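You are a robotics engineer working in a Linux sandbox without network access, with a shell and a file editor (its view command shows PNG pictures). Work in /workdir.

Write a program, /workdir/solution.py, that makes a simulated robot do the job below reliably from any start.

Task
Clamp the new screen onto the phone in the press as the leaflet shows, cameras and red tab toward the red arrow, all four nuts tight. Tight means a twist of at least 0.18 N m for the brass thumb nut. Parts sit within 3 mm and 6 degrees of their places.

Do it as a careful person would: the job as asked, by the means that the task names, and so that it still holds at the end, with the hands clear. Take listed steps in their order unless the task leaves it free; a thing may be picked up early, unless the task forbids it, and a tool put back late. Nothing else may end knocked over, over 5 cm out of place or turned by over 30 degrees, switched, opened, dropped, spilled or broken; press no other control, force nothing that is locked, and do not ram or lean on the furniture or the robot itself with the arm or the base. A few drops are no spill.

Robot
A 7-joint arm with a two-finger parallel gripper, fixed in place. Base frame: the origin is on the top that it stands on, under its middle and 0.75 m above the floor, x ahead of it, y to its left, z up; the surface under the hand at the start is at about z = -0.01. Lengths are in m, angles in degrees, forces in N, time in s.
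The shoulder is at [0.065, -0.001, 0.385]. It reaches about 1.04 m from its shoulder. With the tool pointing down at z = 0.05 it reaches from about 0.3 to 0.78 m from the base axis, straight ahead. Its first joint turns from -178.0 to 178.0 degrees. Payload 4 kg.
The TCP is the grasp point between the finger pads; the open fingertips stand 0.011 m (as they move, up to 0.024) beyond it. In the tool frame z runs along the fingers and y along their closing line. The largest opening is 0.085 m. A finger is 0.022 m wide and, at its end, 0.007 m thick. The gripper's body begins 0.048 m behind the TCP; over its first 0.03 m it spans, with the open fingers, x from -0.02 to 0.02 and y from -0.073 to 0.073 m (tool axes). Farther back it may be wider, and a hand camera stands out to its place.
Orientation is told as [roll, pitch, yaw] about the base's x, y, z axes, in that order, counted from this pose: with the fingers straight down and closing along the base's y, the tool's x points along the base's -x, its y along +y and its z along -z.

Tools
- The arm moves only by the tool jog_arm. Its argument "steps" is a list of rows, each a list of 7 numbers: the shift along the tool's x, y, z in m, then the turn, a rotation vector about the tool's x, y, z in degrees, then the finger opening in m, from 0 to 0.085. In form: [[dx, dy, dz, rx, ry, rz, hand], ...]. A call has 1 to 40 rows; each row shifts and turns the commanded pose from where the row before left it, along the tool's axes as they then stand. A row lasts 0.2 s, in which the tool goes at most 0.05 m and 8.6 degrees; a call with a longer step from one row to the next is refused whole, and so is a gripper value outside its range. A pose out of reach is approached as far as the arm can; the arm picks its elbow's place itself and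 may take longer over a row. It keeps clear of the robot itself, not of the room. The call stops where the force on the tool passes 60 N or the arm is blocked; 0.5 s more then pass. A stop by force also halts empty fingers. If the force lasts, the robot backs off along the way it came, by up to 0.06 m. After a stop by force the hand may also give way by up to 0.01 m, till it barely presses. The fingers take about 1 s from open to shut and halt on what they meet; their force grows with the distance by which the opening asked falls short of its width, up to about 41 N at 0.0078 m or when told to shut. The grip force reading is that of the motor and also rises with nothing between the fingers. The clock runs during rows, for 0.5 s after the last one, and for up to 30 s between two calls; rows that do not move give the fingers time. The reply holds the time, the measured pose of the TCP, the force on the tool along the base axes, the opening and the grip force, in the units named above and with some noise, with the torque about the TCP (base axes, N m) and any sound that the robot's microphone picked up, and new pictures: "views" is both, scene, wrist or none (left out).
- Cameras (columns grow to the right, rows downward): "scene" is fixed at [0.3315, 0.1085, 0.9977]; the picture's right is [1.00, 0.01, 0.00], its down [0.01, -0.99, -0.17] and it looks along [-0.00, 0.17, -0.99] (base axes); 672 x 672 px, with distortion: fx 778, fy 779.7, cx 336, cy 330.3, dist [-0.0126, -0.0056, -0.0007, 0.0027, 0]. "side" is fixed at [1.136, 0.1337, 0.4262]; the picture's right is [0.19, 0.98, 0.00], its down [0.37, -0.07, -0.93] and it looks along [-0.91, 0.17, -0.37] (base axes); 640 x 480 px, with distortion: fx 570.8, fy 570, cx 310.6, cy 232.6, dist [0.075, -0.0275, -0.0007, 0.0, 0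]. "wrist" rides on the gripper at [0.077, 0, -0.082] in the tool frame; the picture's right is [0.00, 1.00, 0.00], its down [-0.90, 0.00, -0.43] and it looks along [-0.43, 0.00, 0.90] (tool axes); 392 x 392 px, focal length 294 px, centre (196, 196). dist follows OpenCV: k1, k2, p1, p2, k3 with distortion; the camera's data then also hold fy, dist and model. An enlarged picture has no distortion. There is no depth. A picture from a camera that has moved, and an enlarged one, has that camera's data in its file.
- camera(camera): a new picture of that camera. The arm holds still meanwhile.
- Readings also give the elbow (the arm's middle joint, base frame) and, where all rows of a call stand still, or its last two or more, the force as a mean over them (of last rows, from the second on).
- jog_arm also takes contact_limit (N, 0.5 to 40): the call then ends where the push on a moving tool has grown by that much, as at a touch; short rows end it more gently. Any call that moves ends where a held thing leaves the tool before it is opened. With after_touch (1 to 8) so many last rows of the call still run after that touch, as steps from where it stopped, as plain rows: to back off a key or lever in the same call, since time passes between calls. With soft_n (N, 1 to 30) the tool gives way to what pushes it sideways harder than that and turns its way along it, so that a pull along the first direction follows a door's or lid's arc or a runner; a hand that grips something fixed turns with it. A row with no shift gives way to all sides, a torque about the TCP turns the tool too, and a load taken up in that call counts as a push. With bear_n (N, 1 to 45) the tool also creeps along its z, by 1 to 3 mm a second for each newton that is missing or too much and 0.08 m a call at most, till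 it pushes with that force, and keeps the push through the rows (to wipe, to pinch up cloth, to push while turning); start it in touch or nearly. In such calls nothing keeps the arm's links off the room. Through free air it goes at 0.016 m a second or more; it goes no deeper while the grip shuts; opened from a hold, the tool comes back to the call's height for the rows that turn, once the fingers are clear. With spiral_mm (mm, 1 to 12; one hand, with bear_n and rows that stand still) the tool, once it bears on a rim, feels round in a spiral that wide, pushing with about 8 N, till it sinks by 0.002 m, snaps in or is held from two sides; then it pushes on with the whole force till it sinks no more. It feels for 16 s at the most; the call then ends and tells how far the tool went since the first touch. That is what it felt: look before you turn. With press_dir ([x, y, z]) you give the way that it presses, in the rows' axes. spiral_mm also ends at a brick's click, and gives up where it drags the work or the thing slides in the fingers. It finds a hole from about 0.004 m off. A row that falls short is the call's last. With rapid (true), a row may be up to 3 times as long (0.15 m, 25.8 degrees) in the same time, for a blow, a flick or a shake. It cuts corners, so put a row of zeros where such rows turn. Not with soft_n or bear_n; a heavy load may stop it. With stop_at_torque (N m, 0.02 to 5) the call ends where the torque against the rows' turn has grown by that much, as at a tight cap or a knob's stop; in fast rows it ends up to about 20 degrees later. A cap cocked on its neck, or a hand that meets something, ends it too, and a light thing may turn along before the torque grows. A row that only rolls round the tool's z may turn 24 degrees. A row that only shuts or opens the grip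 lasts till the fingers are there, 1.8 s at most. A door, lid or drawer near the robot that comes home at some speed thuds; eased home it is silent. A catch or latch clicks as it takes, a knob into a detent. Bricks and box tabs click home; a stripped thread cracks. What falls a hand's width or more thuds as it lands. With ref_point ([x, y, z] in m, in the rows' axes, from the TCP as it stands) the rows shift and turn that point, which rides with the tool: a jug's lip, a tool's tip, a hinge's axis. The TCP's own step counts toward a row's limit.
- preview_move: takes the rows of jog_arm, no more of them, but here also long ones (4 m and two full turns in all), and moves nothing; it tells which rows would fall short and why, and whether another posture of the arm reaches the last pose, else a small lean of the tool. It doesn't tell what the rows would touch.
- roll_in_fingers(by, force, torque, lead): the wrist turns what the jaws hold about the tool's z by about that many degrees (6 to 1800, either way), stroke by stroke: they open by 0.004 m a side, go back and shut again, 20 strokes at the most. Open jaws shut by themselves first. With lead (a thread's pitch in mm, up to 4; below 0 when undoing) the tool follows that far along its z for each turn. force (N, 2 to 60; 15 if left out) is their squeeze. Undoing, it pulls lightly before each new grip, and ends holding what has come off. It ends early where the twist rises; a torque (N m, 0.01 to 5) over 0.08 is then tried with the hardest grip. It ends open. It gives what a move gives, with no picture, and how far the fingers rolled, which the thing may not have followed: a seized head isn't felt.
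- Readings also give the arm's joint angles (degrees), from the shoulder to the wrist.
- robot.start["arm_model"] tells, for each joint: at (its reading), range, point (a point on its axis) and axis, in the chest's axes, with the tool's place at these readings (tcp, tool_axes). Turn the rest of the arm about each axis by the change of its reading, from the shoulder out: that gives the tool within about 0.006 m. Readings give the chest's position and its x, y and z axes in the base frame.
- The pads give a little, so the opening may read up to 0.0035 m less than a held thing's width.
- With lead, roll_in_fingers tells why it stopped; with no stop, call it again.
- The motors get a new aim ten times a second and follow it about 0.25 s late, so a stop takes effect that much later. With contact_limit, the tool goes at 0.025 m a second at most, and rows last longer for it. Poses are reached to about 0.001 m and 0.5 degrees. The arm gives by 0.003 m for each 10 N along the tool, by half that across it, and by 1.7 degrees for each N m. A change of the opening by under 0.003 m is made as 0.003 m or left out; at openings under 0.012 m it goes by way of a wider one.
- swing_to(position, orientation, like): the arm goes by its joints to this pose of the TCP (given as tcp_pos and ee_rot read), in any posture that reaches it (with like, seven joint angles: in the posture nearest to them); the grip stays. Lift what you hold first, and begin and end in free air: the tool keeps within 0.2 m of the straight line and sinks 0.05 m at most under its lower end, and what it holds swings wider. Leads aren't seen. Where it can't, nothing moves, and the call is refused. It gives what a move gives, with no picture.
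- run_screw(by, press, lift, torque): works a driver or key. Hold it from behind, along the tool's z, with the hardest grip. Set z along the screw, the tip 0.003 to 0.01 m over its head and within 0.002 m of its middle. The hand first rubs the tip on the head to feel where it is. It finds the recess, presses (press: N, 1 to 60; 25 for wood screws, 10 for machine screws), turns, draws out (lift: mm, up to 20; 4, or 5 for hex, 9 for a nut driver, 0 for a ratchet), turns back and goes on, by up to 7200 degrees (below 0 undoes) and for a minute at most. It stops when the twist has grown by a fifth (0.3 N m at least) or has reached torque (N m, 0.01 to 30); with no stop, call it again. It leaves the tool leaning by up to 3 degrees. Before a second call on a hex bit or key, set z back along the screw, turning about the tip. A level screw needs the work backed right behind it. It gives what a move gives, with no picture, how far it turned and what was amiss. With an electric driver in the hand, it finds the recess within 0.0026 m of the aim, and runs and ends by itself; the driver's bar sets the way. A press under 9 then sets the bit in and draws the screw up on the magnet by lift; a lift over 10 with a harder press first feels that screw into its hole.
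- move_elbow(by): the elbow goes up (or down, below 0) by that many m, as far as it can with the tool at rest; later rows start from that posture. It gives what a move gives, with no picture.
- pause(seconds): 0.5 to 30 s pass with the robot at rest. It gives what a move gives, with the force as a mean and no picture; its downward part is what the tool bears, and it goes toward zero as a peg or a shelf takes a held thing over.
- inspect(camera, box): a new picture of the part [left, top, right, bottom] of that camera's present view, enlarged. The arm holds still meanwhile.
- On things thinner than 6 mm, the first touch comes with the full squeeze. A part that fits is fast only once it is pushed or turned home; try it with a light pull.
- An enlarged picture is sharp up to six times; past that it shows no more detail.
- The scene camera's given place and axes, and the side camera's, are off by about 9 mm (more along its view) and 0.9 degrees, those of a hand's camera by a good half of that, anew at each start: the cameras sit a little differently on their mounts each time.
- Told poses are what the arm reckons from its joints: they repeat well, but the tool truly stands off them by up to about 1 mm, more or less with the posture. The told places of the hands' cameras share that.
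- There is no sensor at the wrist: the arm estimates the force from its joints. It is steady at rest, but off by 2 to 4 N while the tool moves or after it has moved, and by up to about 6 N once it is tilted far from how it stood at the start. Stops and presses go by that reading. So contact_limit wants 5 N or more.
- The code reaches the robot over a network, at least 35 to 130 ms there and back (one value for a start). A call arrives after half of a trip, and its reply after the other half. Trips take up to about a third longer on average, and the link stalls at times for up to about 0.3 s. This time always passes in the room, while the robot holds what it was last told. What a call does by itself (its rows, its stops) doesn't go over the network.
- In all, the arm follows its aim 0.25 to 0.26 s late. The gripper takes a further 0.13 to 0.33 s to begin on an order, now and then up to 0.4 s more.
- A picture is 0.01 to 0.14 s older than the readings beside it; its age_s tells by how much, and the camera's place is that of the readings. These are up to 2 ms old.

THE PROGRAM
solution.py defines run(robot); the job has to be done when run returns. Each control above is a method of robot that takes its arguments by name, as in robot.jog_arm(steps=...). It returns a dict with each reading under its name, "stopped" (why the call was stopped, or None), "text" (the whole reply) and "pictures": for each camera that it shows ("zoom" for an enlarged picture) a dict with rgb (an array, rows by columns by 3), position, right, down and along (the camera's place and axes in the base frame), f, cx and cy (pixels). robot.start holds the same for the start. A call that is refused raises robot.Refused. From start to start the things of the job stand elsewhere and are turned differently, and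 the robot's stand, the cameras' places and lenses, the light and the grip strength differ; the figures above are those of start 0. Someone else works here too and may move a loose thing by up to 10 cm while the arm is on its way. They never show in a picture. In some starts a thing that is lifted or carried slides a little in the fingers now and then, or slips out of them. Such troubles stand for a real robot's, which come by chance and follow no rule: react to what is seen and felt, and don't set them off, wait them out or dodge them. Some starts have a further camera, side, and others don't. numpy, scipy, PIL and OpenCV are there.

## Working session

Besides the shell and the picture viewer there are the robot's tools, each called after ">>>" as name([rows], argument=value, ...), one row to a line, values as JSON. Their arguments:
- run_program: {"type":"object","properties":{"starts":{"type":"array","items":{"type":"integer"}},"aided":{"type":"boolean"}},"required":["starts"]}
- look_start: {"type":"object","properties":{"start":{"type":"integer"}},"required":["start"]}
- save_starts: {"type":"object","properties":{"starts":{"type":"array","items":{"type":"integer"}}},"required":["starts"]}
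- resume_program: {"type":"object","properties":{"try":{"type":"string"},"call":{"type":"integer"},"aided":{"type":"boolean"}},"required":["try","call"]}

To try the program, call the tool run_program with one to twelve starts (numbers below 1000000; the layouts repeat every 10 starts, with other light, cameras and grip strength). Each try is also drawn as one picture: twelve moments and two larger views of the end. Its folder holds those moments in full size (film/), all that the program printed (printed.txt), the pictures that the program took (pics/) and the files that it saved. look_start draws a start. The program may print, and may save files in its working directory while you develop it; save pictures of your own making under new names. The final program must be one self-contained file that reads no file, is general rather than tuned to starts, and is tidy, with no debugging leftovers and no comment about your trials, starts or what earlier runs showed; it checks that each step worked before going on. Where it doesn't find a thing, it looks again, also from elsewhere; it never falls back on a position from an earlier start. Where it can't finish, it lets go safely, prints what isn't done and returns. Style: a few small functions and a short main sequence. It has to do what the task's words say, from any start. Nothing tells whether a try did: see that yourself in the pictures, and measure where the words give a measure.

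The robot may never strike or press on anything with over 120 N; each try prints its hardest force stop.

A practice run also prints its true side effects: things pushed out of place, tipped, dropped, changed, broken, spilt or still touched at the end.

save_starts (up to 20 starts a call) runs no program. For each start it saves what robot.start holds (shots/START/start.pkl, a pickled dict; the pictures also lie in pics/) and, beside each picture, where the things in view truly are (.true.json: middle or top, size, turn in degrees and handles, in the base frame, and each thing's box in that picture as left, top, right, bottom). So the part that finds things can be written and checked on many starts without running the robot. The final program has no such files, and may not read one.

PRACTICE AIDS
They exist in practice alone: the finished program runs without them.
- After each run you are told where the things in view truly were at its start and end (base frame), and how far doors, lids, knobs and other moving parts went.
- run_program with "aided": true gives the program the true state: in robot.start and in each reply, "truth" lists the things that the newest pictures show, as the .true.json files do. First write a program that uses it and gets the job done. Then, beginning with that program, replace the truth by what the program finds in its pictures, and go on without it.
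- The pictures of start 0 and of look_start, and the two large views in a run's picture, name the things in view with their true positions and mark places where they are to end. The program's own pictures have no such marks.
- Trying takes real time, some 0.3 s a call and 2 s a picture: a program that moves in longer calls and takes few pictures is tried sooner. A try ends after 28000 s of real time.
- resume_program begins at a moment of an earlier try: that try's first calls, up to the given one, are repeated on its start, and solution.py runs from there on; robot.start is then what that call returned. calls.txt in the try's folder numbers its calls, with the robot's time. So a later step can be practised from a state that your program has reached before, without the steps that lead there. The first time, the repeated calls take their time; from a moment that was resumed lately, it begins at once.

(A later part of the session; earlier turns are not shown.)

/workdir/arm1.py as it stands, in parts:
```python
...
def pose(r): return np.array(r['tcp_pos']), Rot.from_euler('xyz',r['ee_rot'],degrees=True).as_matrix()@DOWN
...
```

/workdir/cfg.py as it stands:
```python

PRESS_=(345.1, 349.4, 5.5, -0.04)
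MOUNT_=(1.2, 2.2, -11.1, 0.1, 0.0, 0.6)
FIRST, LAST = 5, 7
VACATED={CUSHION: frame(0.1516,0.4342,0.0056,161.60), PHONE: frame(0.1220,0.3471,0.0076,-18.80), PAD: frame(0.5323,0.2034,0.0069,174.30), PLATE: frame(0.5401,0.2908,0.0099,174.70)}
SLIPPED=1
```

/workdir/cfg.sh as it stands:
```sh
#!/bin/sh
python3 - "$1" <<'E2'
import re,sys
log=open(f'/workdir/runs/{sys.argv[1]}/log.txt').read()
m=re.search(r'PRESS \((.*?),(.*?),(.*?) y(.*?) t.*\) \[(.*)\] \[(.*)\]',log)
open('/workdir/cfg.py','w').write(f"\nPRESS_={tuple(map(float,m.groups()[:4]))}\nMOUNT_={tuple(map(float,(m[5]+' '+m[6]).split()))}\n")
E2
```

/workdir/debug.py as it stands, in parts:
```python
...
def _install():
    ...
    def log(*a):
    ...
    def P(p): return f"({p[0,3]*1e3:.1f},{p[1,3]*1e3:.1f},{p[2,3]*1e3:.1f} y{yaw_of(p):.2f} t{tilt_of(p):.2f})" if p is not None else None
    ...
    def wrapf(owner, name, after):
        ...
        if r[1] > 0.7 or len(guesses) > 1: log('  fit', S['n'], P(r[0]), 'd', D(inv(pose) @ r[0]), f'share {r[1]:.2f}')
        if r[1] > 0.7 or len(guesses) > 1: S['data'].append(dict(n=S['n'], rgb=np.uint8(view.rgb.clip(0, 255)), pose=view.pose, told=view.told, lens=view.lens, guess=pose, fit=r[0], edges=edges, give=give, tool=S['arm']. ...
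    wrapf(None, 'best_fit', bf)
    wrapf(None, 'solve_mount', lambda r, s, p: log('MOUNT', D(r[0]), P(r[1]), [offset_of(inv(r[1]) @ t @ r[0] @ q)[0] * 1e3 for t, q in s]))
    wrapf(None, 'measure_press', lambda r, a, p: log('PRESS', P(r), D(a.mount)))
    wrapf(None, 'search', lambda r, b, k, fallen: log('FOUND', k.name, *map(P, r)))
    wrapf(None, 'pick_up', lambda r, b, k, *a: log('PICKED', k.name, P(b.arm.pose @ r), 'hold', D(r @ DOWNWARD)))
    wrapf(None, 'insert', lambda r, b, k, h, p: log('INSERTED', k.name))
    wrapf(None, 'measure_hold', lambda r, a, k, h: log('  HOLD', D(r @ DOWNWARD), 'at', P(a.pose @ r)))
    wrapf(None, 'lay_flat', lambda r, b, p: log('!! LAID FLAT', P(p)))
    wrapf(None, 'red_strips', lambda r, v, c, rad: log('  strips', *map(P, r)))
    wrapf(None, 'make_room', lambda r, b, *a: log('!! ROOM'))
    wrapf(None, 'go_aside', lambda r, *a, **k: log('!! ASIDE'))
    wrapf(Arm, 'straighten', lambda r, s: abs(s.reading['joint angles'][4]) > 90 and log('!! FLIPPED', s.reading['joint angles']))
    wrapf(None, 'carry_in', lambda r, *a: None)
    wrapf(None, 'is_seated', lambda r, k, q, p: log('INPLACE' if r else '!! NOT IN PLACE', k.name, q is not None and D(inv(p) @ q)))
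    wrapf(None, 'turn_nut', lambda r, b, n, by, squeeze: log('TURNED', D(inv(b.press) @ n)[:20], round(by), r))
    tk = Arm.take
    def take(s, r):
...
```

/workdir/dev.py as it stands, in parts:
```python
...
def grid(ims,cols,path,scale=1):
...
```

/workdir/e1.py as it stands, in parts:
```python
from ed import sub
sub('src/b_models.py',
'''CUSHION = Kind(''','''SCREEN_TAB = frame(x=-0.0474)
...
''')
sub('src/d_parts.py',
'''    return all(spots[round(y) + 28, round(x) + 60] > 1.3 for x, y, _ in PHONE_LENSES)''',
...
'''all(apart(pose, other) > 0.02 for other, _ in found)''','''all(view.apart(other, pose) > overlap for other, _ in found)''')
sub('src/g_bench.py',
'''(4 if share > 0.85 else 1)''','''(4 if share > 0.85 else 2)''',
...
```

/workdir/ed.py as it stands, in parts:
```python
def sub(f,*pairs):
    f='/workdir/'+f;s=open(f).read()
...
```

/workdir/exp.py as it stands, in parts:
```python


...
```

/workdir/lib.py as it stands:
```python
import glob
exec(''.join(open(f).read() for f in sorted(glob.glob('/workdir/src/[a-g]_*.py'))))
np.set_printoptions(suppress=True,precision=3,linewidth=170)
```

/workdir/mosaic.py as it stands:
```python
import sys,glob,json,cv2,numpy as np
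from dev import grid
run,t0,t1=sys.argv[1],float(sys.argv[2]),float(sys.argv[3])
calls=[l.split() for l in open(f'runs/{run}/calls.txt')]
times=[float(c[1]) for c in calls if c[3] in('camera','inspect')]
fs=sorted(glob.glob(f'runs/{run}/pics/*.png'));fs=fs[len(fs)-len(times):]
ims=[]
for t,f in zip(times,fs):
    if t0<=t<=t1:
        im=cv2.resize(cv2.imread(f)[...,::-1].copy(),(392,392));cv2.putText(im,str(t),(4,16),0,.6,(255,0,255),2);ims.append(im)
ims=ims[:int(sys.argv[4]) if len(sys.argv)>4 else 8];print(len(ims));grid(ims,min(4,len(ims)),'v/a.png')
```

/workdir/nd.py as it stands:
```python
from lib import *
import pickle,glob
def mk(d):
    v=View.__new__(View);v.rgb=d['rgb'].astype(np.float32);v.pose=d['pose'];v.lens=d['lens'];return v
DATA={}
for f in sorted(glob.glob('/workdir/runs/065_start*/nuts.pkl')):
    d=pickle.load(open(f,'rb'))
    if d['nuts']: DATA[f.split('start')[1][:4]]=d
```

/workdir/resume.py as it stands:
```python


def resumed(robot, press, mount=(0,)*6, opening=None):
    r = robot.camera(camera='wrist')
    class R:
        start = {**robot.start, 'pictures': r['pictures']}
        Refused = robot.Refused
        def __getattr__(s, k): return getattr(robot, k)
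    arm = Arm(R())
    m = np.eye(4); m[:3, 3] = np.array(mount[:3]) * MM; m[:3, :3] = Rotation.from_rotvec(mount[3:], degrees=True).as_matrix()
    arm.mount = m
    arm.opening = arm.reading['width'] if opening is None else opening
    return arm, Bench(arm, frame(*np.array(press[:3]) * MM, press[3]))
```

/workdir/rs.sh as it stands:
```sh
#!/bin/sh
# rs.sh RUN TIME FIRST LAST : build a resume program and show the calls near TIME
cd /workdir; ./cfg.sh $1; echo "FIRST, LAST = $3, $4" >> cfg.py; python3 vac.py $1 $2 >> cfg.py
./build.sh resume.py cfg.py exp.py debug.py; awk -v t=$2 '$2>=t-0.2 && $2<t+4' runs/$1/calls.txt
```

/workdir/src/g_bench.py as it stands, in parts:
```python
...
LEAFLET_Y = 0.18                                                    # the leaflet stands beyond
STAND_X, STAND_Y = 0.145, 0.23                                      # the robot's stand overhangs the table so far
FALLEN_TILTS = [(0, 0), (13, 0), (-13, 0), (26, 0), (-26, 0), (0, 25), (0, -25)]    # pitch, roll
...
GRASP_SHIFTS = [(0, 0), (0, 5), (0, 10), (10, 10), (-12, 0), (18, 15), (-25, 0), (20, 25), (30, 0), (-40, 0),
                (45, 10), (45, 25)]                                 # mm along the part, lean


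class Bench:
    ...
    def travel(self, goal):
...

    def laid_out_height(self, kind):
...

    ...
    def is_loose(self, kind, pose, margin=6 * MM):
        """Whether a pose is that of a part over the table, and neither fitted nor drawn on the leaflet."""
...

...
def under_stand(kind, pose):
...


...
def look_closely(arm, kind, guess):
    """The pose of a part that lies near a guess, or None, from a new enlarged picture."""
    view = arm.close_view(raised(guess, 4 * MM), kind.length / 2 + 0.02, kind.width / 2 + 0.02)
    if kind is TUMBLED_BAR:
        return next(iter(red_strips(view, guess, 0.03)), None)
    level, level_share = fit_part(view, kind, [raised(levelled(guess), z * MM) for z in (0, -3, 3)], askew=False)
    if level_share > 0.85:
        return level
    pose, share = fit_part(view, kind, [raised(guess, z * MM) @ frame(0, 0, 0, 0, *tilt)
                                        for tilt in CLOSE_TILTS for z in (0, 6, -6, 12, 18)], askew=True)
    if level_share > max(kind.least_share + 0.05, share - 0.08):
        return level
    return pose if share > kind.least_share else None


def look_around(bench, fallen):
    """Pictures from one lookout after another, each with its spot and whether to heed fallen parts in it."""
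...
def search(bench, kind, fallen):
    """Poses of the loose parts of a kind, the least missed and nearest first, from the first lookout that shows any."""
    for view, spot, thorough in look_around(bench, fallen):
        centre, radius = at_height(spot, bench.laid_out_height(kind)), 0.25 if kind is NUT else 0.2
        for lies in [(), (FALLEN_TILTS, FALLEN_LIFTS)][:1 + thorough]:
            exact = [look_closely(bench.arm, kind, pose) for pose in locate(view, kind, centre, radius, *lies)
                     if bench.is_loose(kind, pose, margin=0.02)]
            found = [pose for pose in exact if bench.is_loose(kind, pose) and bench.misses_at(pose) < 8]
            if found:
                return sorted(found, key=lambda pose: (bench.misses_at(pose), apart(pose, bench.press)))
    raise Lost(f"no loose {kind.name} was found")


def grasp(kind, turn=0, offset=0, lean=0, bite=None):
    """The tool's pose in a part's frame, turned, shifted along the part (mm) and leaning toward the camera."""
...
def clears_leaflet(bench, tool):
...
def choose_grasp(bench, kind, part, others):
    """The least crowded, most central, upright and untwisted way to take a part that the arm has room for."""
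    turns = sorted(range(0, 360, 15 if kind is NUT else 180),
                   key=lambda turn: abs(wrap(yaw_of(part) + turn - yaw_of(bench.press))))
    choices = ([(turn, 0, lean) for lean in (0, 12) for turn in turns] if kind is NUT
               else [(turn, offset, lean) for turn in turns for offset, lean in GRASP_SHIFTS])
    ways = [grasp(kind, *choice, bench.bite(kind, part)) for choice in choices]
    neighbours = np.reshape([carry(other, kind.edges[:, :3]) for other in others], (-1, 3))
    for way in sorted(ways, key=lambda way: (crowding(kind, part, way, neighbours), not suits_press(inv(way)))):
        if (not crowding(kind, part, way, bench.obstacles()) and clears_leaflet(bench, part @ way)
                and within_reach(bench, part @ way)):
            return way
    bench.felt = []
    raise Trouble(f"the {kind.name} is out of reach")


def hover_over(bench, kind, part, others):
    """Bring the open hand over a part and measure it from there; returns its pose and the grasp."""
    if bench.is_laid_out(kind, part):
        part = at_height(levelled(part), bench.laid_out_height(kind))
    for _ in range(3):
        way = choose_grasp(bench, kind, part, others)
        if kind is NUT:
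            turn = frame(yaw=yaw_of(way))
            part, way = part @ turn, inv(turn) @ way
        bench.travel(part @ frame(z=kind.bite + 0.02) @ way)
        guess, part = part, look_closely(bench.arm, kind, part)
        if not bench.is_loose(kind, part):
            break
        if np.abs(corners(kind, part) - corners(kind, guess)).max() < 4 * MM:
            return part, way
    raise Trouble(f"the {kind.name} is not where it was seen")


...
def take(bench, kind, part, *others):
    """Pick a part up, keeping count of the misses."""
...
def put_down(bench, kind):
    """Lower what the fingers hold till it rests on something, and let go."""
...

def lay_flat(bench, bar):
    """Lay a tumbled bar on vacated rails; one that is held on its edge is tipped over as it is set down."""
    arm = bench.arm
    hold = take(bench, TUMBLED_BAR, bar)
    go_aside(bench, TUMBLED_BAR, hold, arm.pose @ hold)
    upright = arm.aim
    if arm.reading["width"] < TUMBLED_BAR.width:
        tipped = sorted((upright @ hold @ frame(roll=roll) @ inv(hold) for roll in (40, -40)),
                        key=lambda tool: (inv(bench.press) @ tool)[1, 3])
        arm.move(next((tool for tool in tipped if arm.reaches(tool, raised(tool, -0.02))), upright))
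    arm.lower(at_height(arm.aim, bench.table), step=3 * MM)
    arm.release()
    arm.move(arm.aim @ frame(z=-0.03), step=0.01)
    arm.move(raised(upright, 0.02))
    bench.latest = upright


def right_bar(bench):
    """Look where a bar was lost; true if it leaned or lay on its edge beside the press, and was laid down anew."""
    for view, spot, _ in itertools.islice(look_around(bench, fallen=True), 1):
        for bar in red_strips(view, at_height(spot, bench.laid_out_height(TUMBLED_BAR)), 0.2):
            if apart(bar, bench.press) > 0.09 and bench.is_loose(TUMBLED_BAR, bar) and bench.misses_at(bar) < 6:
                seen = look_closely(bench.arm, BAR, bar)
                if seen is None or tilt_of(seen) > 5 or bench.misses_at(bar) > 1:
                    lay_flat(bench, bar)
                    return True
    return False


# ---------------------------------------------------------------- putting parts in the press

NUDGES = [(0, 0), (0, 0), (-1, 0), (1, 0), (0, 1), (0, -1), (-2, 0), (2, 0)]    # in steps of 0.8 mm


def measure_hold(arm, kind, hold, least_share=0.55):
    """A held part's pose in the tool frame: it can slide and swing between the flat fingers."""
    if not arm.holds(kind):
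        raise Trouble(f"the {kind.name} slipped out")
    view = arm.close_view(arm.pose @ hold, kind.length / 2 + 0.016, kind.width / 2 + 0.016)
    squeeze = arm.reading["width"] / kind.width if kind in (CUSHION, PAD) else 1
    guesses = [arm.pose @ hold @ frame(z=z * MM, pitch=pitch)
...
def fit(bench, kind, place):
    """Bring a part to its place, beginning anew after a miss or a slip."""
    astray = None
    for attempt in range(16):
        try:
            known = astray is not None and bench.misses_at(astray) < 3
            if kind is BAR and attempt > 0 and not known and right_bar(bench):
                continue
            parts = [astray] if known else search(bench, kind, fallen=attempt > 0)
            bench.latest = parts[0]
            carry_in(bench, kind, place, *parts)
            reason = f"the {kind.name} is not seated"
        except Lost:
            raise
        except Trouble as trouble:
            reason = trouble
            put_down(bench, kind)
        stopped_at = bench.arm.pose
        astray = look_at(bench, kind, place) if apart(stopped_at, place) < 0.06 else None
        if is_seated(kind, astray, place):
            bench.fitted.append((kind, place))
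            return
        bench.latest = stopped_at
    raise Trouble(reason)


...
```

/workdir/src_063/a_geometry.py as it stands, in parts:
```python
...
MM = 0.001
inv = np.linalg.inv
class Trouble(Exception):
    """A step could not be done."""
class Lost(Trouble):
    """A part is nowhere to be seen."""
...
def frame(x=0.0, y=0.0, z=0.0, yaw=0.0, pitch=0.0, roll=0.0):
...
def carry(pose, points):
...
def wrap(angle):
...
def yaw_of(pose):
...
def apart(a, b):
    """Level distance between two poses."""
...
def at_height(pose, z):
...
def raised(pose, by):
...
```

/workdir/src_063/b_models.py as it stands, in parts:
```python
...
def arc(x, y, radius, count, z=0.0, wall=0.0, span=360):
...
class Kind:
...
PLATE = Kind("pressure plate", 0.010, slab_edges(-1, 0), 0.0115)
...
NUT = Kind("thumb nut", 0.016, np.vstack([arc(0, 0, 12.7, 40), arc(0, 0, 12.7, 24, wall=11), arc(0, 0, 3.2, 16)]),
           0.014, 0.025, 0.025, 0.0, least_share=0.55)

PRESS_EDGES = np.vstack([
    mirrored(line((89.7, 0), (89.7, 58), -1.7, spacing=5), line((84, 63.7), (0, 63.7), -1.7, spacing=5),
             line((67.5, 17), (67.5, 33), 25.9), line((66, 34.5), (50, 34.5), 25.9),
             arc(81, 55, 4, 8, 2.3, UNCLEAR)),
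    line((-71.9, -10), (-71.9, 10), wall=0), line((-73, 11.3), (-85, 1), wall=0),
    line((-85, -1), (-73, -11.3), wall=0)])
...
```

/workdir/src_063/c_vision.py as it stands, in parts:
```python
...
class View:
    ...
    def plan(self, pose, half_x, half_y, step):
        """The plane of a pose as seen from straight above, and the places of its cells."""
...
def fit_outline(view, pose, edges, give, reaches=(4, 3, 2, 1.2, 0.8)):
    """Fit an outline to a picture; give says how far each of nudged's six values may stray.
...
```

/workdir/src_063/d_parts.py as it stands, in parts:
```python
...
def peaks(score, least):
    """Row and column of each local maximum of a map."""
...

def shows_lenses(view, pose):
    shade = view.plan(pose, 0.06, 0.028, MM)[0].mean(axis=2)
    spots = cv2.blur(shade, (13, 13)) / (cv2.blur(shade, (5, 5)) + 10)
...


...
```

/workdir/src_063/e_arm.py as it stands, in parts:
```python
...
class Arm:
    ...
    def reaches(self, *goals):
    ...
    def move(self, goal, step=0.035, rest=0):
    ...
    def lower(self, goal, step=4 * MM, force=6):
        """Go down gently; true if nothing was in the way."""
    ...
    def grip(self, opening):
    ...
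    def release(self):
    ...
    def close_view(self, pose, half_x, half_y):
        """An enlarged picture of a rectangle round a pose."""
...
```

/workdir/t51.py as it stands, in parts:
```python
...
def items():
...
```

View /workdir/v/a.png

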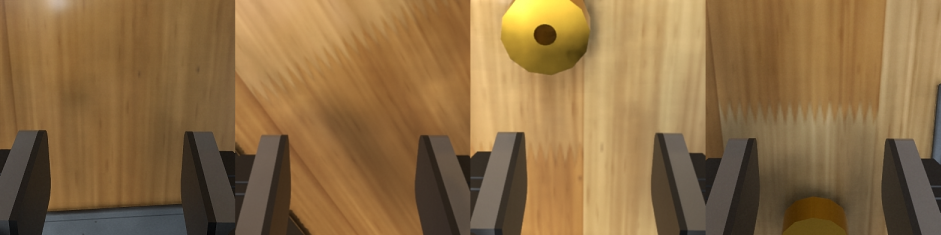

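```bash
cd /workdir && python3 - <<'E'
from ed import sub
sub('src/b_models.py',
'''           0.014, 0.025, 0.025, 0.0, least_share=0.55)
''','''           0.014, 0.025, 0.025, 0.0, least_share=0.55)
TUMBLED_NUT = Kind("thumb nut", 0.019, NUT.edges, 0.017, 0.021, 0.021, 0.0, 0.007)          # on its side or head
UPTURNED_NUT_EDGES = np.vstack([arc(0, 0, 12.7, 40, -5), arc(0, 0, 12.7, 24, -5, 11), arc(0, 0, 8, 24, 0, 5),
                                arc(0, 0, 3.2, 16)])
NUT_SOLIDS = np.array([np.vstack([arc(0, 0, radius, 24, z)[:, :3] for z in ends])           # its head and its boss
                       for radius, ends in ((12.5, (8, -3)), (8, (-3, -8)))])
''')
sub('src/d_parts.py',
'''def shows_lenses(''','''def brass_map(view, centre, radius, step):
    """Where a plan is yellower than the wooden table, from 0 to 1, and the places of its cells."""
    rgb, places = view.plan(centre, radius, radius, step)
    yellow = (rgb[..., 1] - rgb[..., 2]) / (rgb[..., 1] + rgb[..., 2] + 10)
    return np.nan_to_num(np.clip((yellow - np.nanpercentile(yellow, 80) - 0.03) / 0.08, 0, 1)), places


def brass_spots(view, centre, radius):
    """Level poses round a centre of the brass patches about as large as a nut."""
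    brass, places = brass_map(view, centre, radius, 2 * MM)
    score = cv2.GaussianBlur(brass, (0, 0), 3) - cv2.GaussianBlur(brass, (0, 0), 9)
    return [frame(*places[row, column], yaw_of(centre)) for row, column in peaks(score, 0.3)]


def match_tumbled_nut(view, guess):
    """The level pose, x from boss to head, of the tumbled nut whose silhouette fits the brass near a guess, or None."""
    step, best, best_score = 0.5 * MM, None, 0.6
    brass, places = brass_map(view, guess, 0.038, step)
    sight = carry(inv(guess), view.pose[:3, 3])
    for yaw, pitch in [(0, 180), *itertools.product(range(0, 360, 10), [90])]:
        solids = carry(frame(yaw=yaw, pitch=pitch), NUT_SOLIDS)
        depths = solids[..., 2:].min() + TUMBLED_NUT.thickness - solids[..., 2:]
        silhouette = np.zeros((97, 97), np.float32)
        for solid in solids[..., :2] + depths * sight[:2] / sight[2]:
            cv2.fillConvexPoly(silhouette, cv2.convexHull(np.int32(solid / step + 48.5)), 1)
        _, score, _, (column, row) = cv2.minMaxLoc(cv2.matchTemplate(brass, silhouette, cv2.TM_CCOEFF_NORMED))
        if score > best_score:
            best, best_score = frame(*places[row + 48, column + 48], yaw_of(guess) + yaw), score
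    return best


def is_upturned(view, nut, share):
    """Whether what fits an upright nut by that share is really a nut on its head, with its boss showing."""
    return fit_outline(view, nut, UPTURNED_NUT_EDGES, [5, 5, 0.5, 0.02, 0.02, 0.02])[1] > max(0.55, share - 0.15)


def shows_lenses(''')
sub('src/g_bench.py',
'''    if level_share > 0.85:
        return level
''','''    if kind is NUT and is_upturned(view, level, level_share):
        return None
    if level_share > 0.85:
        return level
''',
'''    raise Lost(f"no loose {kind.name} was found")
''','''    return []
''',
'''    turns = sorted(range(0, 360, 15 if kind is NUT else 180),
''','''    turns = sorted(range(0, 360, {NUT: 15, TUMBLED_NUT: 90}.get(kind, 180)),
''',
'''    choices = ([(turn, 0, lean) for lean in (0, 12) for turn in turns] if kind is NUT
''','''    choices = ([(turn, offset, lean) for offset, lean in NUT_SHIFTS for turn in turns] if kind in (NUT, TUMBLED_NUT)
''',
'''                (45, 10), (45, 25)]                                 # mm along the part, lean
''','''                (45, 10), (45, 25)]                                 # mm along the part, lean
NUT_SHIFTS = [(0, 0), (0, 12), (-6, 0), (6, 0)]
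''',
'''        guess, part = part, look_closely(bench.arm, kind, part)
''','''        if kind is TUMBLED_NUT:
            return part, way                # its silhouette tells less from here than from the lookout
        guess, part = part, look_closely(bench.arm, kind, part)
''',
'''def lay_flat(bench, bar):''','''def set_down_tipped(bench, upright):
    """Set down what the leaning hand holds, draw the fingers out along themselves and bring them upright."""
    arm = bench.arm
    arm.lower(at_height(arm.aim, bench.table), step=3 * MM)
    arm.release()
    arm.move(arm.aim @ frame(z=-0.03), step=0.01)
    arm.move(raised(upright, 0.02))
    bench.latest = upright


def lay_flat(bench, bar):''',
'''        arm.move(next((tool for tool in tipped if arm.reaches(tool, raised(tool, -0.02))), upright))
    arm.lower(at_height(arm.aim, bench.table), step=3 * MM)
    arm.release()
    arm.move(arm.aim @ frame(z=-0.03), step=0.01)
    arm.move(raised(upright, 0.02))
    bench.latest = upright
''','''        arm.move(next((tool for tool in tipped if arm.reaches(tool, raised(tool, -0.02))), upright))
    set_down_tipped(bench, upright)
''',
'''                    lay_flat(bench, bar)
                    return True
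    return False
''','''                    lay_flat(bench, bar)
                    return True
    return False


def tipping_poses(bench, hold):
    """Tool poses between vacated rails: to lay the held nut down, to take it across its head, and to tip it."""
    for rails in sorted(bench.vacated.values(), key=lambda pose: (inv(bench.press) @ pose)[1, 3]):
        spot = frame(*rails[:2, 3], bench.laid_out_height(TUMBLED_NUT) + MAT, yaw_of(bench.press) + 90)
        poses = [spot @ way for way in (inv(hold), grasp(TUMBLED_NUT, lean=15), grasp(TUMBLED_NUT, lean=-58))]
        if (not under_stand(PLATE, spot) and clears_leaflet(bench, poses[1])
                and bench.arm.reaches(at_height(poses[0], bench.clear), *poses)):
            return poses
    raise Trouble("there is no room to stand a nut up")


def tip_nut(bench, nut):
    """Tip a nut from its head onto its side, or from its side onto its boss."""
    arm = bench.arm
    laid, across, tipped = tipping_poses(bench, take(bench, TUMBLED_NUT, nut))
    bench.travel(raised(laid, 0.015))
    put_down(bench, TUMBLED_NUT)
    arm.opening = NUT.width + 0.012
    bench.travel(raised(across, 0.03))
    arm.lower(across)
    arm.grip(0)
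    arm.move(raised(across, 0.02), step=0.01)
    arm.move(raised(tipped, 0.02))
    set_down_tipped(bench, raised(across, 0.02))


def right_nut(bench):
    """Look for a loose nut on its side or its head; true if one was found and tipped toward upright."""
    for view, spot, _ in look_around(bench, fallen=True):
        for guess in brass_spots(view, at_height(spot, bench.laid_out_height(TUMBLED_NUT)), 0.2):
            if bench.is_loose(NUT, guess) and all(view.apart(guess, place) > 0.025 for _, place in bench.fitted):
                nut = match_tumbled_nut(bench.arm.close_view(guess, 0.04, 0.04), guess)
                if nut is not None:
                    tip_nut(bench, nut)
                    return True
    return False
''',
'''STAND_X, STAND_Y = 0.145''','''MAT = 0.002                                                         # thickness of the mats under the rails
STAND_X, STAND_Y = 0.145''',
'''            bench.latest = parts[0]
''','''            if not parts:
                if kind is NUT and right_nut(bench):
                    continue
                raise Lost(f"no loose {kind.name} was found")
            bench.latest = parts[0]
''',
'''    astray = None
    for attempt in range(16):''','''    astray, reason = None, f"the {kind.name} does not come upright"
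    for attempt in range(16):''')
sub('debug.py',"    wrapf(None, 'red_strips',","""    wrapf(None, 'tip_nut', lambda r, b, p: log('!! TIPPED', P(p)))
    wrapf(None, 'tipping_poses', lambda r, b, p: log('  tipping at', *map(P, r)))
    wrapf(None, 'brass_spots', lambda r, v, c, rad: log('  brass', *map(P, r)))
    wrapf(None, 'match_tumbled_nut', lambda r, v, g: log('  match', P(g), P(r)))
    wrapf(None, 'is_upturned', lambda r, v, g, s: r and log('  upturned', P(g)))
    wrapf(None, 'red_strips',""")
E
cat > t64.py <<'E'
from nd import *
miss=fp=hit=0
for s,d in DATA.items():
    T=[frame(*n['centre']) for n in d['nuts']];seen=set()
    for w in d['wide']:
        v=mk(w);c=at_height(w['spot'],d['press'][2,3]+0.003)
        for g in brass_spots(v,c,0.2):
            k=int(np.argmin([apart(g,t) for t in T]));e=apart(g,T[k])
            if e<0.012: seen.add(k);hit+=1
            elif (inv(d['press'])@g)[1,3]<0.18: print(s,'false',np.int32((inv(d['press'])@g)[:2,3]*1e3),round(e*1e3));fp+=1
    print(s,sorted(seen))
    for z in d['zoom']:
        n=d['nuts'][z['k']];g=frame(n['centre'][0]+.003,n['centre'][1]-.004,d['press'][2,3]+.003,yaw_of(d['press']))
        r=match_tumbled_nut(mk(z),g)
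        print('   ',n['tilt'],None if r is None else (round(apart(r,T[z['k']])*1e3,1),round(wrap(yaw_of(r)-yaw_of(g)))),end='')
    print()
print(hit,fp)
E
python3 t64.py 2>&1 | sed 's/np.float64//g'
```

```text
1000 false [-109  -30] 148
1000 false [-117 -155] 118
1000 false [-113  -41] 143
1000 false [ -57 -100] 64
1000 false [-15 -74] 55
1000 false [106 -58] 82
1000 false [-105  -23] 150
1000 false [-105  118] 53
1000 false [-354 -145] 352
1000 false [-307 -146] 306
1000 [0, 1, 2, 3]
    180 ((1.0), 0)    0 ((0.7), 0)    180 ((0.5), 0)    0 ((0.5), 0)    180 ((1.1), 0)    0 ((1.1), 0)    180 ((1.1), 0)    0 ((1.0), 0)
1001 false [ -93 -155] 73
1001 false [-101  -39] 120
1001 false [ -55 -201] 13
1001 false [120 -57] 149
1001 false [-103  118] 54
1001 false [-103  142] 43
1001 false [-101  -39] 120
1001 false [ -53 -197] 16
1001 [0, 1, 2, 3]
    137 ((1.6), 150)    180 ((1.3), 0)    90 ((0.3), 90)    180 ((0.7), 0)    137 ((2.9), 0)    180 ((1.2), 0)    90 ((0.5), 90)    180 ((0.8), 0)
1002 false [372 106] 397
1002 false [-101  116] 55
1002 false [-139  168] 70
1002 false [-191  170] 79
1002 false [-169  170] 72
1002 false [ -87 -155] 21
1002 false [-95 -39] 107
1002 false [  48 -100] 20
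1002 false [-63 -96] 49
1002 false [-15 -72] 58
1002 false [104 -56] 86
1002 false [-103  118] 54
1002 false [-145  170] 71
1002 [0, 1, 2, 3]
    180 ((1.4), 0)    180 ((1.6), 0)    90 ((1.6), 170)    180 ((1.1), 0)    180 ((2.1), 0)    90 ((1.6), 170)
1003 false [372 108] 361
1003 false [ 24 -99] 15
1003 false [ -89 -153] 55
1003 false [-101  -39] 60
1003 false [  22 -100] 15
1003 false [104 -55] 102
1003 false [104 -31] 117
1003 false [-105  118] 117
1003 false [-103  146] 119
1003 false [-101  -37] 62
1003 false [-375 -220] 312
1003 [0, 1, 2, 3]
    0 ((2.4), 0)    90 ((0.3), 80)    0 ((2.1), 0)    180 ((1.6), 0)    0 ((1.1), 0)    90 ((0.3), 80)    0 ((1.7), 0)    180 ((1.6), 0)
1004 false [370 108] 331
1004 false [-101  114] 95
1004 false [-105  164] 101
1004 false [ -85 -155] 57
1004 false [ -87 -119] 76
1004 false [-89 -77] 109
1004 false [-95 -39] 138
1004 false [-337 -146] 308
1004 false [ 46 114] 12
1004 false [-25 -71] 66
1004 false [118 -57] 125
1004 false [104 -55] 115
1004 false [-105  116] 98
1004 false [-144  170] 139
1004 false [ -85 -151] 58
1004 false [-353 -148] 324
1004 [0, 1, 2, 3]
    0 ((3.5), 0)    180 ((2.6), 0)    180 ((4.1), 70)    0 ((4.3), 0)    0 ((3.4), 0)    180 ((3.6), -110)    180 ((1.8), 0)    0 ((3.9), 0)
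1006 false [370 106] 281
1006 false [-107  -29] 148
1006 false [-182 -153] 174
1006 false [-166 -151] 158
1006 false [-99 -37] 137
1006 false [-27 -73] 68
1006 false [122 -59] 131
1006 false [104 -57] 121
1006 false [-105  -23] 151
1006 false [-105  118] 197
1006 false [-200  166] 122
1006 false [-172  166] 136
1006 false [-153  166] 147
1006 false [-139 -153] 132
1006 false [-109  -37] 143
1006 false [-353 -149] 346
1006 [1, 2, 3]
    180 ((2.1), 0)    90 ((2.1), -40)    180 ((2.8), 0)    180 ((4.5), 20)    90 ((2.1), -40)    180 ((2.8), 0)
1007 false [ 57 -79] 14
1007 false [ 19 -75] 12
1007 false [-200 -155] 221
1007 false [-165 -151] 188
1007 false [-105  -39] 120
1007 false [ -53 -100] 66
1007 false [ 54 -78] 15
1007 false [-149  -73] 158
1007 false [-25 -71] 34
1007 false [106 -55] 66
1007 false [106 -29] 83
1007 false [-131  -25] 149
1007 false [-101  -23] 122
1007 false [-103  118] 225
1007 false [-199  168] 322
1007 false [-159  168] 297
1007 false [-157 -111] 169
1007 [0, 1, 2, 3]
    180 ((5.7), 90)    180 ((0.7), 0)    180 ((0.5), 0)    90 ((0.5), 60)    180 ((0.7), 0)    180 ((0.5), 0)    180 ((1.0), 0)    90 ((1.0), 60)
1008 false [-134 -151] 78
1008 false [-103  -39] 68
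1008 false [  2 -75] 17
1008 false [108 -56] 118
1008 false [106 -29] 127
1008 false [-106  118] 75
1008 [0, 1, 2, 3]
    180 ((0.6), 0)    180 ((3.7), 170)    90 ((1.3), 80)    180 ((0.6), 0)    180 ((0.7), 0)    180 ((1.3), 0)    90 ((1.3), 80)    180 ((0.9), 0)
1009 false [372 108] 364
1009 false [ 20 -83] 13
1009 false [-97 -27] 120
1009 false [-101  114] 111
1009 false [-178 -153] 151
1009 false [-87 -77] 75
1009 false [-97 -39] 110
1009 false [ 12 -79] 17
1009 false [102 -55] 91
1009 false [106 -29] 108
1009 false [-105  118] 115
1009 false [-104  158] 124
1009 false [-170  172] 190
1009 false [-138 -143] 109
1009 false [-99 -37] 113
1009 false [-378 -220] 360
1009 [0, 2, 3]
    90 ((1.0), 130)    90 ((1.2), 0)    90 ((4.7), 0)    180 ((0.6), 0)    90 ((0.3), 130)    90 ((2.6), 0)    90 None    180 ((0.6), 0)
1010 false [-105  -29] 128
1010 false [-117 -153] 141
1010 false [-111  -41] 129
1010 false [-25 -72] 38
1010 false [106 -55] 99
1010 false [-113  -23] 138
1010 false [-105  118] 31
1010 false [-63 132] 13
1010 false [-113  -37] 132
1010 false [-354 -147] 370
1010 false [-303 -147] 321
1010 [0, 1, 2, 3]
    90 ((0.5), 90)    90 ((0.0), 110)    180 ((0.5), 0)    180 None    90 ((1.1), 90)    90 ((0.5), 110)    180 ((0.5), 0)    180 ((4.5), 90)
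121 124
```

```bash
cd /workdir && cat > t65.py <<'E'
from nd import *
from dev import grid
ims=[]
for s in ('1002','1007','1010'):
    d=DATA[s]
    for w in d['wide'][1:3]:
        v=mk(w);c=at_height(w['spot'],d['press'][2,3]+0.003)
        rgb=v.plan(c,.2,.2,2*MM)[0];y=(rgb[...,1]-rgb[...,2])/(rgb[...,1]+rgb[...,2]+10)
        print(s,np.nanpercentile(y,[50,60,70,80,90,95,98]))
        ims+=[np.uint8(np.nan_to_num(rgb)),np.uint8(np.nan_to_num(y).clip(0,1)*255),np.uint8(brass_map(v,c,.2,2*MM)[0]*255)]
grid(ims,6,'v/a.png',1.2)
E
python3 t65.py
```

```text
1002 [0.03  0.04  0.124 0.189 0.225 0.264 0.282]
1002 [0.009 0.076 0.142 0.179 0.203 0.245 0.275]
1007 [-0.024  0.004  0.092  0.147  0.198  0.215  0.226]
1007 [-0.034  0.039  0.109  0.133  0.19   0.217  0.229]
1010 [0.02  0.062 0.148 0.187 0.228 0.246 0.262]
1010 [0.001 0.094 0.148 0.173 0.2   0.252 0.265]
```

View /workdir/v/a.png

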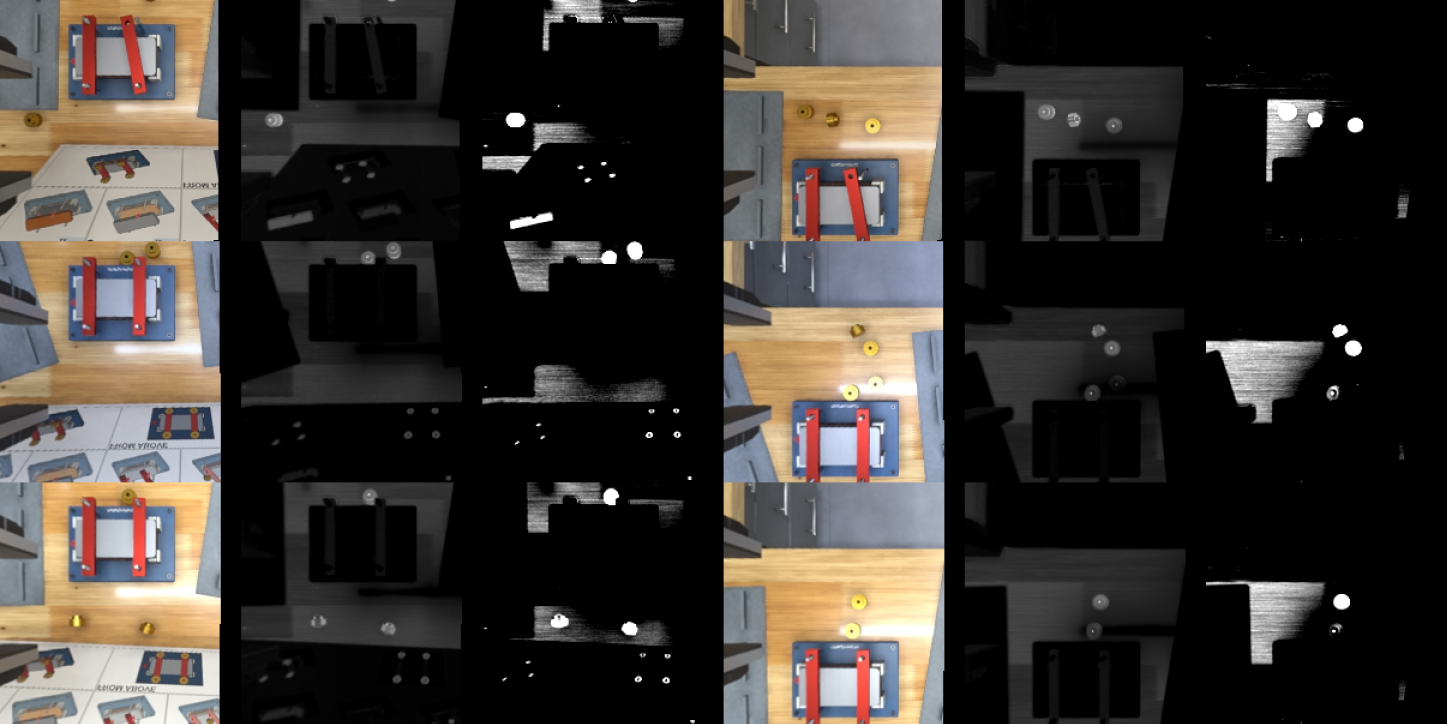

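```bash
cd /workdir && python3 - <<'E'
from ed import sub
sub('src/d_parts.py',
'''def brass_map(view, centre, radius, step):
    """Where a plan is yellower than the wooden table, from 0 to 1, and the places of its cells."""''',
'''def brass_map(view, centre, radius, step, bulk):
    """Where a plan is yellower than the bulk of it (in per cent), from 0 to 1, and the places of its cells."""''',
'np.nanpercentile(yellow, 80)','np.nanpercentile(yellow, bulk)',
'brass_map(view, centre, radius, 2 * MM)','brass_map(view, centre, radius, 2 * MM, bulk=96)',
'brass_map(view, guess, 0.038, step)','brass_map(view, guess, 0.038, step, bulk=80)')
E
python3 t64.py 2>&1 | sed 's/np.float64//g' | grep -v "^  "; grep -n MARK runs/065*/log.txt | cut -c10-50 | tr '\n' ' '
```

```text
1000 [0, 1, 2, 3]
1001 false [ -53 -197] 16
1001 [0, 1, 2, 3]
1002 false [  48 -100] 20
1002 [0, 1, 2, 3]
1003 false [  22 -100] 15
1003 false [  22 -100] 15
1003 [0, 1, 2, 3]
1004 [0, 1, 2, 3]
1006 [1, 2, 3]
1007 false [ 57 -81] 13
1007 false [ 20 -73] 13
1007 [0, 1, 2, 3]
1008 false [  0 -80] 12
1008 [0, 1, 2, 3]
1009 false [ 18 -83] 13
1009 false [ 12 -81] 15
1009 [0, 1, 2, 3]
1010 [0, 1, 2, 3]
124 9
start1000/log.txt:347: 409.1 MARK start1001/log.txt:268: 320.5 MARK start1002/log.txt:309: 366.2 MARK start1003/log.txt:336: 411.7 MARK start1004/log.txt:324: 377.0 MARK start1005/log.txt:329: 391.4 MARK start1006/log.txt:300: 358.0 MARK start1007/log.txt:387: 427.7 MARK start1008/log.txt:292: 316.3 MARK start1009/log.txt:282: 337.3 MARK start1010/log.txt:316: 338.3 MARK 
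```

```bash
cd /workdir && python3 - <<'E'
from ed import sub
sub('src/d_parts.py','brass_map(view, guess, 0.038, step','brass_map(view, guess, 0.044, step')
sub('src/g_bench.py','close_view(guess, 0.04, 0.04)','close_view(guess, 0.045, 0.045)')
E
./rs.sh 065_start1003 411 7 11
```

```text
1355 solution.py
314 411.7 s pause
315 411.9 s preview_move
316 412.9 s jog_arm
317 413.0 s camera
318 413.2 s preview_move
```

>>> resume_program(try="065_start1003", call=314, aided=true)

```text
start 1003: the program crashed; ended at 435 s after 24 calls; force stops 0; side effects: pr nut2 is still touched; picture: runs/066_start1003/film.png
truly, at the start (base frame, m): black rubber cushion middle [0.301, -0.111, 0.013], turned -40.0 degrees; screenless phone middle [0.242, -0.181, 0.014], turned -40.0 degrees; new screen middle [0.185, -0.248, 0.012], turned -40.0 degrees; orange silicone pad middle [0.473, -0.494, 0.013], turned -48.0 degrees; pressure plate middle [0.538, -0.434, 0.015], turned -48.0 degrees; red clamp bar middle [0.597, -0.38, 0.015], turned -48.0 degrees; red clamp bar middle [0.637, -0.344, 0.015], turned -48.0 degrees; brass thumb nut middle [0.286, -0.311, 0.008], turned 119.0 degrees; brass thumb nut middle [0.534, -0.219, 0.008], turned -75.0 degrees; brass thumb nut middle [0.354, -0.374, 0.008], turned 108.0 degrees; brass thumb nut middle [0.267, -0.382, 0.008], turned -99.0 degrees; grey phone mat middle [0.243, -0.179, 0.005], turned -40.0 degrees
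truly, at the end (base frame, m): black rubber cushion middle [0.421, -0.279, 0.018], turned -45.0 degrees; screenless phone middle [0.421, -0.28, 0.024], turned -45.0 degrees; new screen middle [0.421, -0.279, 0.029], turned -45.0 degrees; orange silicone pad middle [0.421, -0.28, 0.034], turned -45.0 degrees; pressure plate middle [0.421, -0.28, 0.042], turned -45.0 degrees; red clamp bar middle [0.448, -0.307, 0.052], turned 45.0 degrees; red clamp bar middle [0.395, -0.252, 0.052], turned 45.0 degrees; brass thumb nut middle [0.288, -0.285, 0.012], turned -59.0 degrees; brass thumb nut middle [0.513, -0.203, 0.008], turned -67.0 degrees; brass thumb nut middle [0.481, -0.272, 0.07], turned 113.0 degrees; brass thumb nut middle [0.316, -0.373, 0.008], turned -36.0 degrees; grey press parts mat middle [0.549, -0.423, 0.005], turned -48.0 degrees; screen press leaflet middle [0.578, -0.066, 0.133], turned -43.0 degrees; grey phone mat middle [0.243, -0.18, 0.005], turned -40.0 degrees; wall charger middle [0.699, -0.569, 0.011], turned -45.0 degrees; return label middle [0.766, -0.506, 0.053], turned -45.0 degrees
Traceback (most recent call last):
  File "solution.py", line 1351, in run
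    try: real(robot)
         ~~~~^^^^^^^
  File "solution.py", line 1288, in run
    fit(bench, kind, place)
    ~~~^^^^^^^^^^^^^^^^^^^^
  File "solution.py", line 1148, in fit
    carry_in(bench, kind, place, *parts)
    ~~~~~~~~^^^^^^^^^^^^^^^^^^^^^^^^^^^^
  File "solution.py", line 1307, in g
    try: r = f(*a, **k)
             ~^^^^^^^^^
  File "solution.py", line 1115, in carry_in
    insert(bench, kind, hold, place)
    ~~~~~~^^^^^^^^^^^^^^^^^^^^^^^^^^
  File "solution.py", line 1307, in g
    try: r = f(*a, **k)
             ~^^^^^^^^^
  File "solution.py", line 1097, in insert
    hold = measure_hold(arm, kind, hold, least_share=0)     # down here the guides hide much of it
  File "solution.py", line 1310, in g
    after(r, *a, **k); return r
    ~~~~~^^^^^^^^^^^^
TypeError: _install.<locals>.<lambda>() got an unexpected keyword argument 'least_share'
```

```bash
cd /workdir && sed -i "s/lambda r, a, k, h: log('  HOLD'/lambda r, a, k, h, **o: log('  HOLD'/" debug.py && ./rs.sh 065_start1003 411 7 11 | head -2
```

```text
1355 solution.py
314 411.7 s pause
```

>>> resume_program(try="065_start1003", call=314, aided=true)

```text
start 1003: the program crashed; ended at 679 s after 263 calls; force stops 0; side effects: none; picture: runs/067_start1003/film.png
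truly, at the start (base frame, m): black rubber cushion middle [0.301, -0.111, 0.013], turned -40.0 degrees; screenless phone middle [0.242, -0.181, 0.014], turned -40.0 degrees; new screen middle [0.185, -0.248, 0.012], turned -40.0 degrees; orange silicone pad middle [0.473, -0.494, 0.013], turned -48.0 degrees; pressure plate middle [0.538, -0.434, 0.015], turned -48.0 degrees; red clamp bar middle [0.597, -0.38, 0.015], turned -48.0 degrees; red clamp bar middle [0.637, -0.344, 0.015], turned -48.0 degrees; brass thumb nut middle [0.286, -0.311, 0.008], turned 119.0 degrees; brass thumb nut middle [0.534, -0.219, 0.008], turned -75.0 degrees; brass thumb nut middle [0.354, -0.374, 0.008], turned 108.0 degrees; brass thumb nut middle [0.267, -0.382, 0.008], turned -99.0 degrees; grey phone mat middle [0.243, -0.179, 0.005], turned -40.0 degrees
truly, at the end (base frame, m): black rubber cushion middle [0.421, -0.279, 0.018], turned -45.0 degrees; screenless phone middle [0.421, -0.28, 0.024], turned -45.0 degrees; new screen middle [0.421, -0.279, 0.029], turned -45.0 degrees; orange silicone pad middle [0.421, -0.28, 0.034], turned -45.0 degrees; pressure plate middle [0.421, -0.28, 0.042], turned -45.0 degrees; red clamp bar middle [0.448, -0.307, 0.052], turned 45.0 degrees; red clamp bar middle [0.395, -0.252, 0.052], turned 45.0 degrees; brass thumb nut middle [0.288, -0.285, 0.012], turned -59.0 degrees; brass thumb nut middle [0.428, -0.219, 0.07], turned -68.0 degrees; brass thumb nut middle [0.481, -0.272, 0.07], turned 93.0 degrees; brass thumb nut middle [0.36, -0.286, 0.065], turned -31.0 degrees; screen press leaflet middle [0.578, -0.066, 0.133], turned -43.0 degrees; grey press parts mat middle [0.549, -0.423, 0.005], turned -48.0 degrees; grey phone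 mat middle [0.243, -0.18, 0.005], turned -40.0 degrees
Traceback (most recent call last):
  File "solution.py", line 1351, in run
    try: real(robot)
         ~~~~^^^^^^^
  File "solution.py", line 1288, in run
    fit(bench, kind, place)
    ~~~^^^^^^^^^^^^^^^^^^^^
  File "solution.py", line 1161, in fit
    raise Trouble(reason)
<run_path>.Trouble: the thumb nut is out of reach
```

```bash
cd /workdir && grep -E "!!|FOUND|PICKED|PLACE|match|brass|upturned|tipping|no reach" runs/067_start1003/log.txt | sed -e 's/  */ /g' | cut -c1-150 | head -40; python3 mosaic.py 067_start1003 450 485 12
```

```text
 417.6 FOUND thumb nut (353.8,-373.0,16.0 y-45.18 t0.00) (514.1,-202.4,15.8 y-45.18 t0.00) (318.9,-370.4,15.4 y-45.18 t0.00)
 429.7 PICKED thumb nut (354.2,-373.3,16.5 y-30.10 t0.14) hold [ 0.1 -0. 10.1] [ 0. 0. -0.]
 439.7 INPLACE thumb nut [ 0.3 -0.1 0.2] [ 0. 0. -0.]
 442.5 upturned (317.6,-373.3,18.0 y-45.18 t0.00)
 445.5 upturned (318.2,-370.4,15.4 y-45.18 t0.00)
 445.5 FOUND thumb nut (513.3,-202.5,16.0 y-45.18 t0.00)
 456.9 PICKED thumb nut (513.6,-202.5,15.9 y-45.10 t0.36) hold [-0.3 -0. 10.1] [0. 0. 0.]
 466.9 INPLACE thumb nut [ 0.3 -0.3 -0. ] [0. 0. 0.]
 469.3 upturned (318.6,-370.2,15.4 y-45.18 t0.00)
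 472.2 upturned (317.3,-372.8,15.3 y-45.18 t0.00)
 487.0 upturned (317.5,-371.8,15.6 y-45.18 t0.00)
 487.0 FOUND thumb nut (317.1,-371.8,14.1 y-43.36 t0.00)
 494.2 upturned (316.7,-372.7,12.3 y-43.36 t0.00)
 494.2 !! pick_up the thumb nut is not where it was seen
 494.2 !! carry_in the thumb nut is not where it was seen
 495.9 !! NOT IN PLACE thumb nut False
 498.1 upturned (316.6,-372.3,12.5 y-45.18 t0.00)
 498.1 upturned (315.4,-371.0,6.9 y-45.18 t0.00)
 500.7 upturned (317.2,-372.8,15.4 y-45.18 t0.00)
 500.7 upturned (316.6,-372.3,12.8 y-45.18 t0.00)
 507.6 upturned (318.5,-370.2,15.3 y-45.18 t0.00)
 507.6 upturned (314.7,-371.6,9.6 y-45.18 t0.00)
 514.2 upturned (317.6,-372.2,15.5 y-45.18 t0.00)
 514.2 upturned (315.3,-371.7,7.0 y-45.18 t0.00)
 516.7 upturned (317.7,-371.9,15.4 y-45.18 t0.00)
 516.7 FOUND thumb nut (324.5,-373.1,31.9 y-46.47 t20.21)
 523.8 !! pick_up the thumb nut is not where it was seen
 523.8 !! carry_in the thumb nut is not where it was seen
 527.1 !! NOT IN PLACE thumb nut False
 529.3 upturned (317.3,-372.8,15.3 y-45.18 t0.00)
 529.3 upturned (316.0,-371.6,10.0 y-45.18 t0.00)
 531.9 upturned (317.2,-372.8,15.2 y-45.18 t0.00)
 531.9 FOUND thumb nut (315.5,-371.3,7.7 y-45.18 t0.00)
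 545.6 PICKED thumb nut (316.0,-372.0,10.7 y-45.00 t0.10) hold [ 0.2 -0. 13.5] [0. 0. 0.]
 555.4 upturned (360.5,-285.5,78.3 y-45.18 t0.00)
 555.4 !! NOT IN PLACE thumb nut False
 560.6 FOUND thumb nut (355.0,-264.0,33.8 y-43.87 t18.86)
 560.6 !! pick_up the thumb nut is out of reach
 560.6 !! carry_in the thumb nut is out of reach
 560.6 !! NOT IN PLACE thumb nut False
0Traceback (most recent call last):
  File "/workdir/mosaic.py", line 11, in <module>
    ims=ims[:int(sys.argv[4]) if len(sys.argv)>4 else 8];print(len(ims));grid(ims,min(4,len(ims)),'v/a.png')
                                                                         ~~~~^^^^^^^^^^^^^^^^^^^^^^^^^^^^^^^
  File "/workdir/dev.py", line 27, in grid
    h=max(i.shape[0] for i in ims);w=max(i.shape[1] for i in ims)
ValueError: max() iterable argument is empty
```

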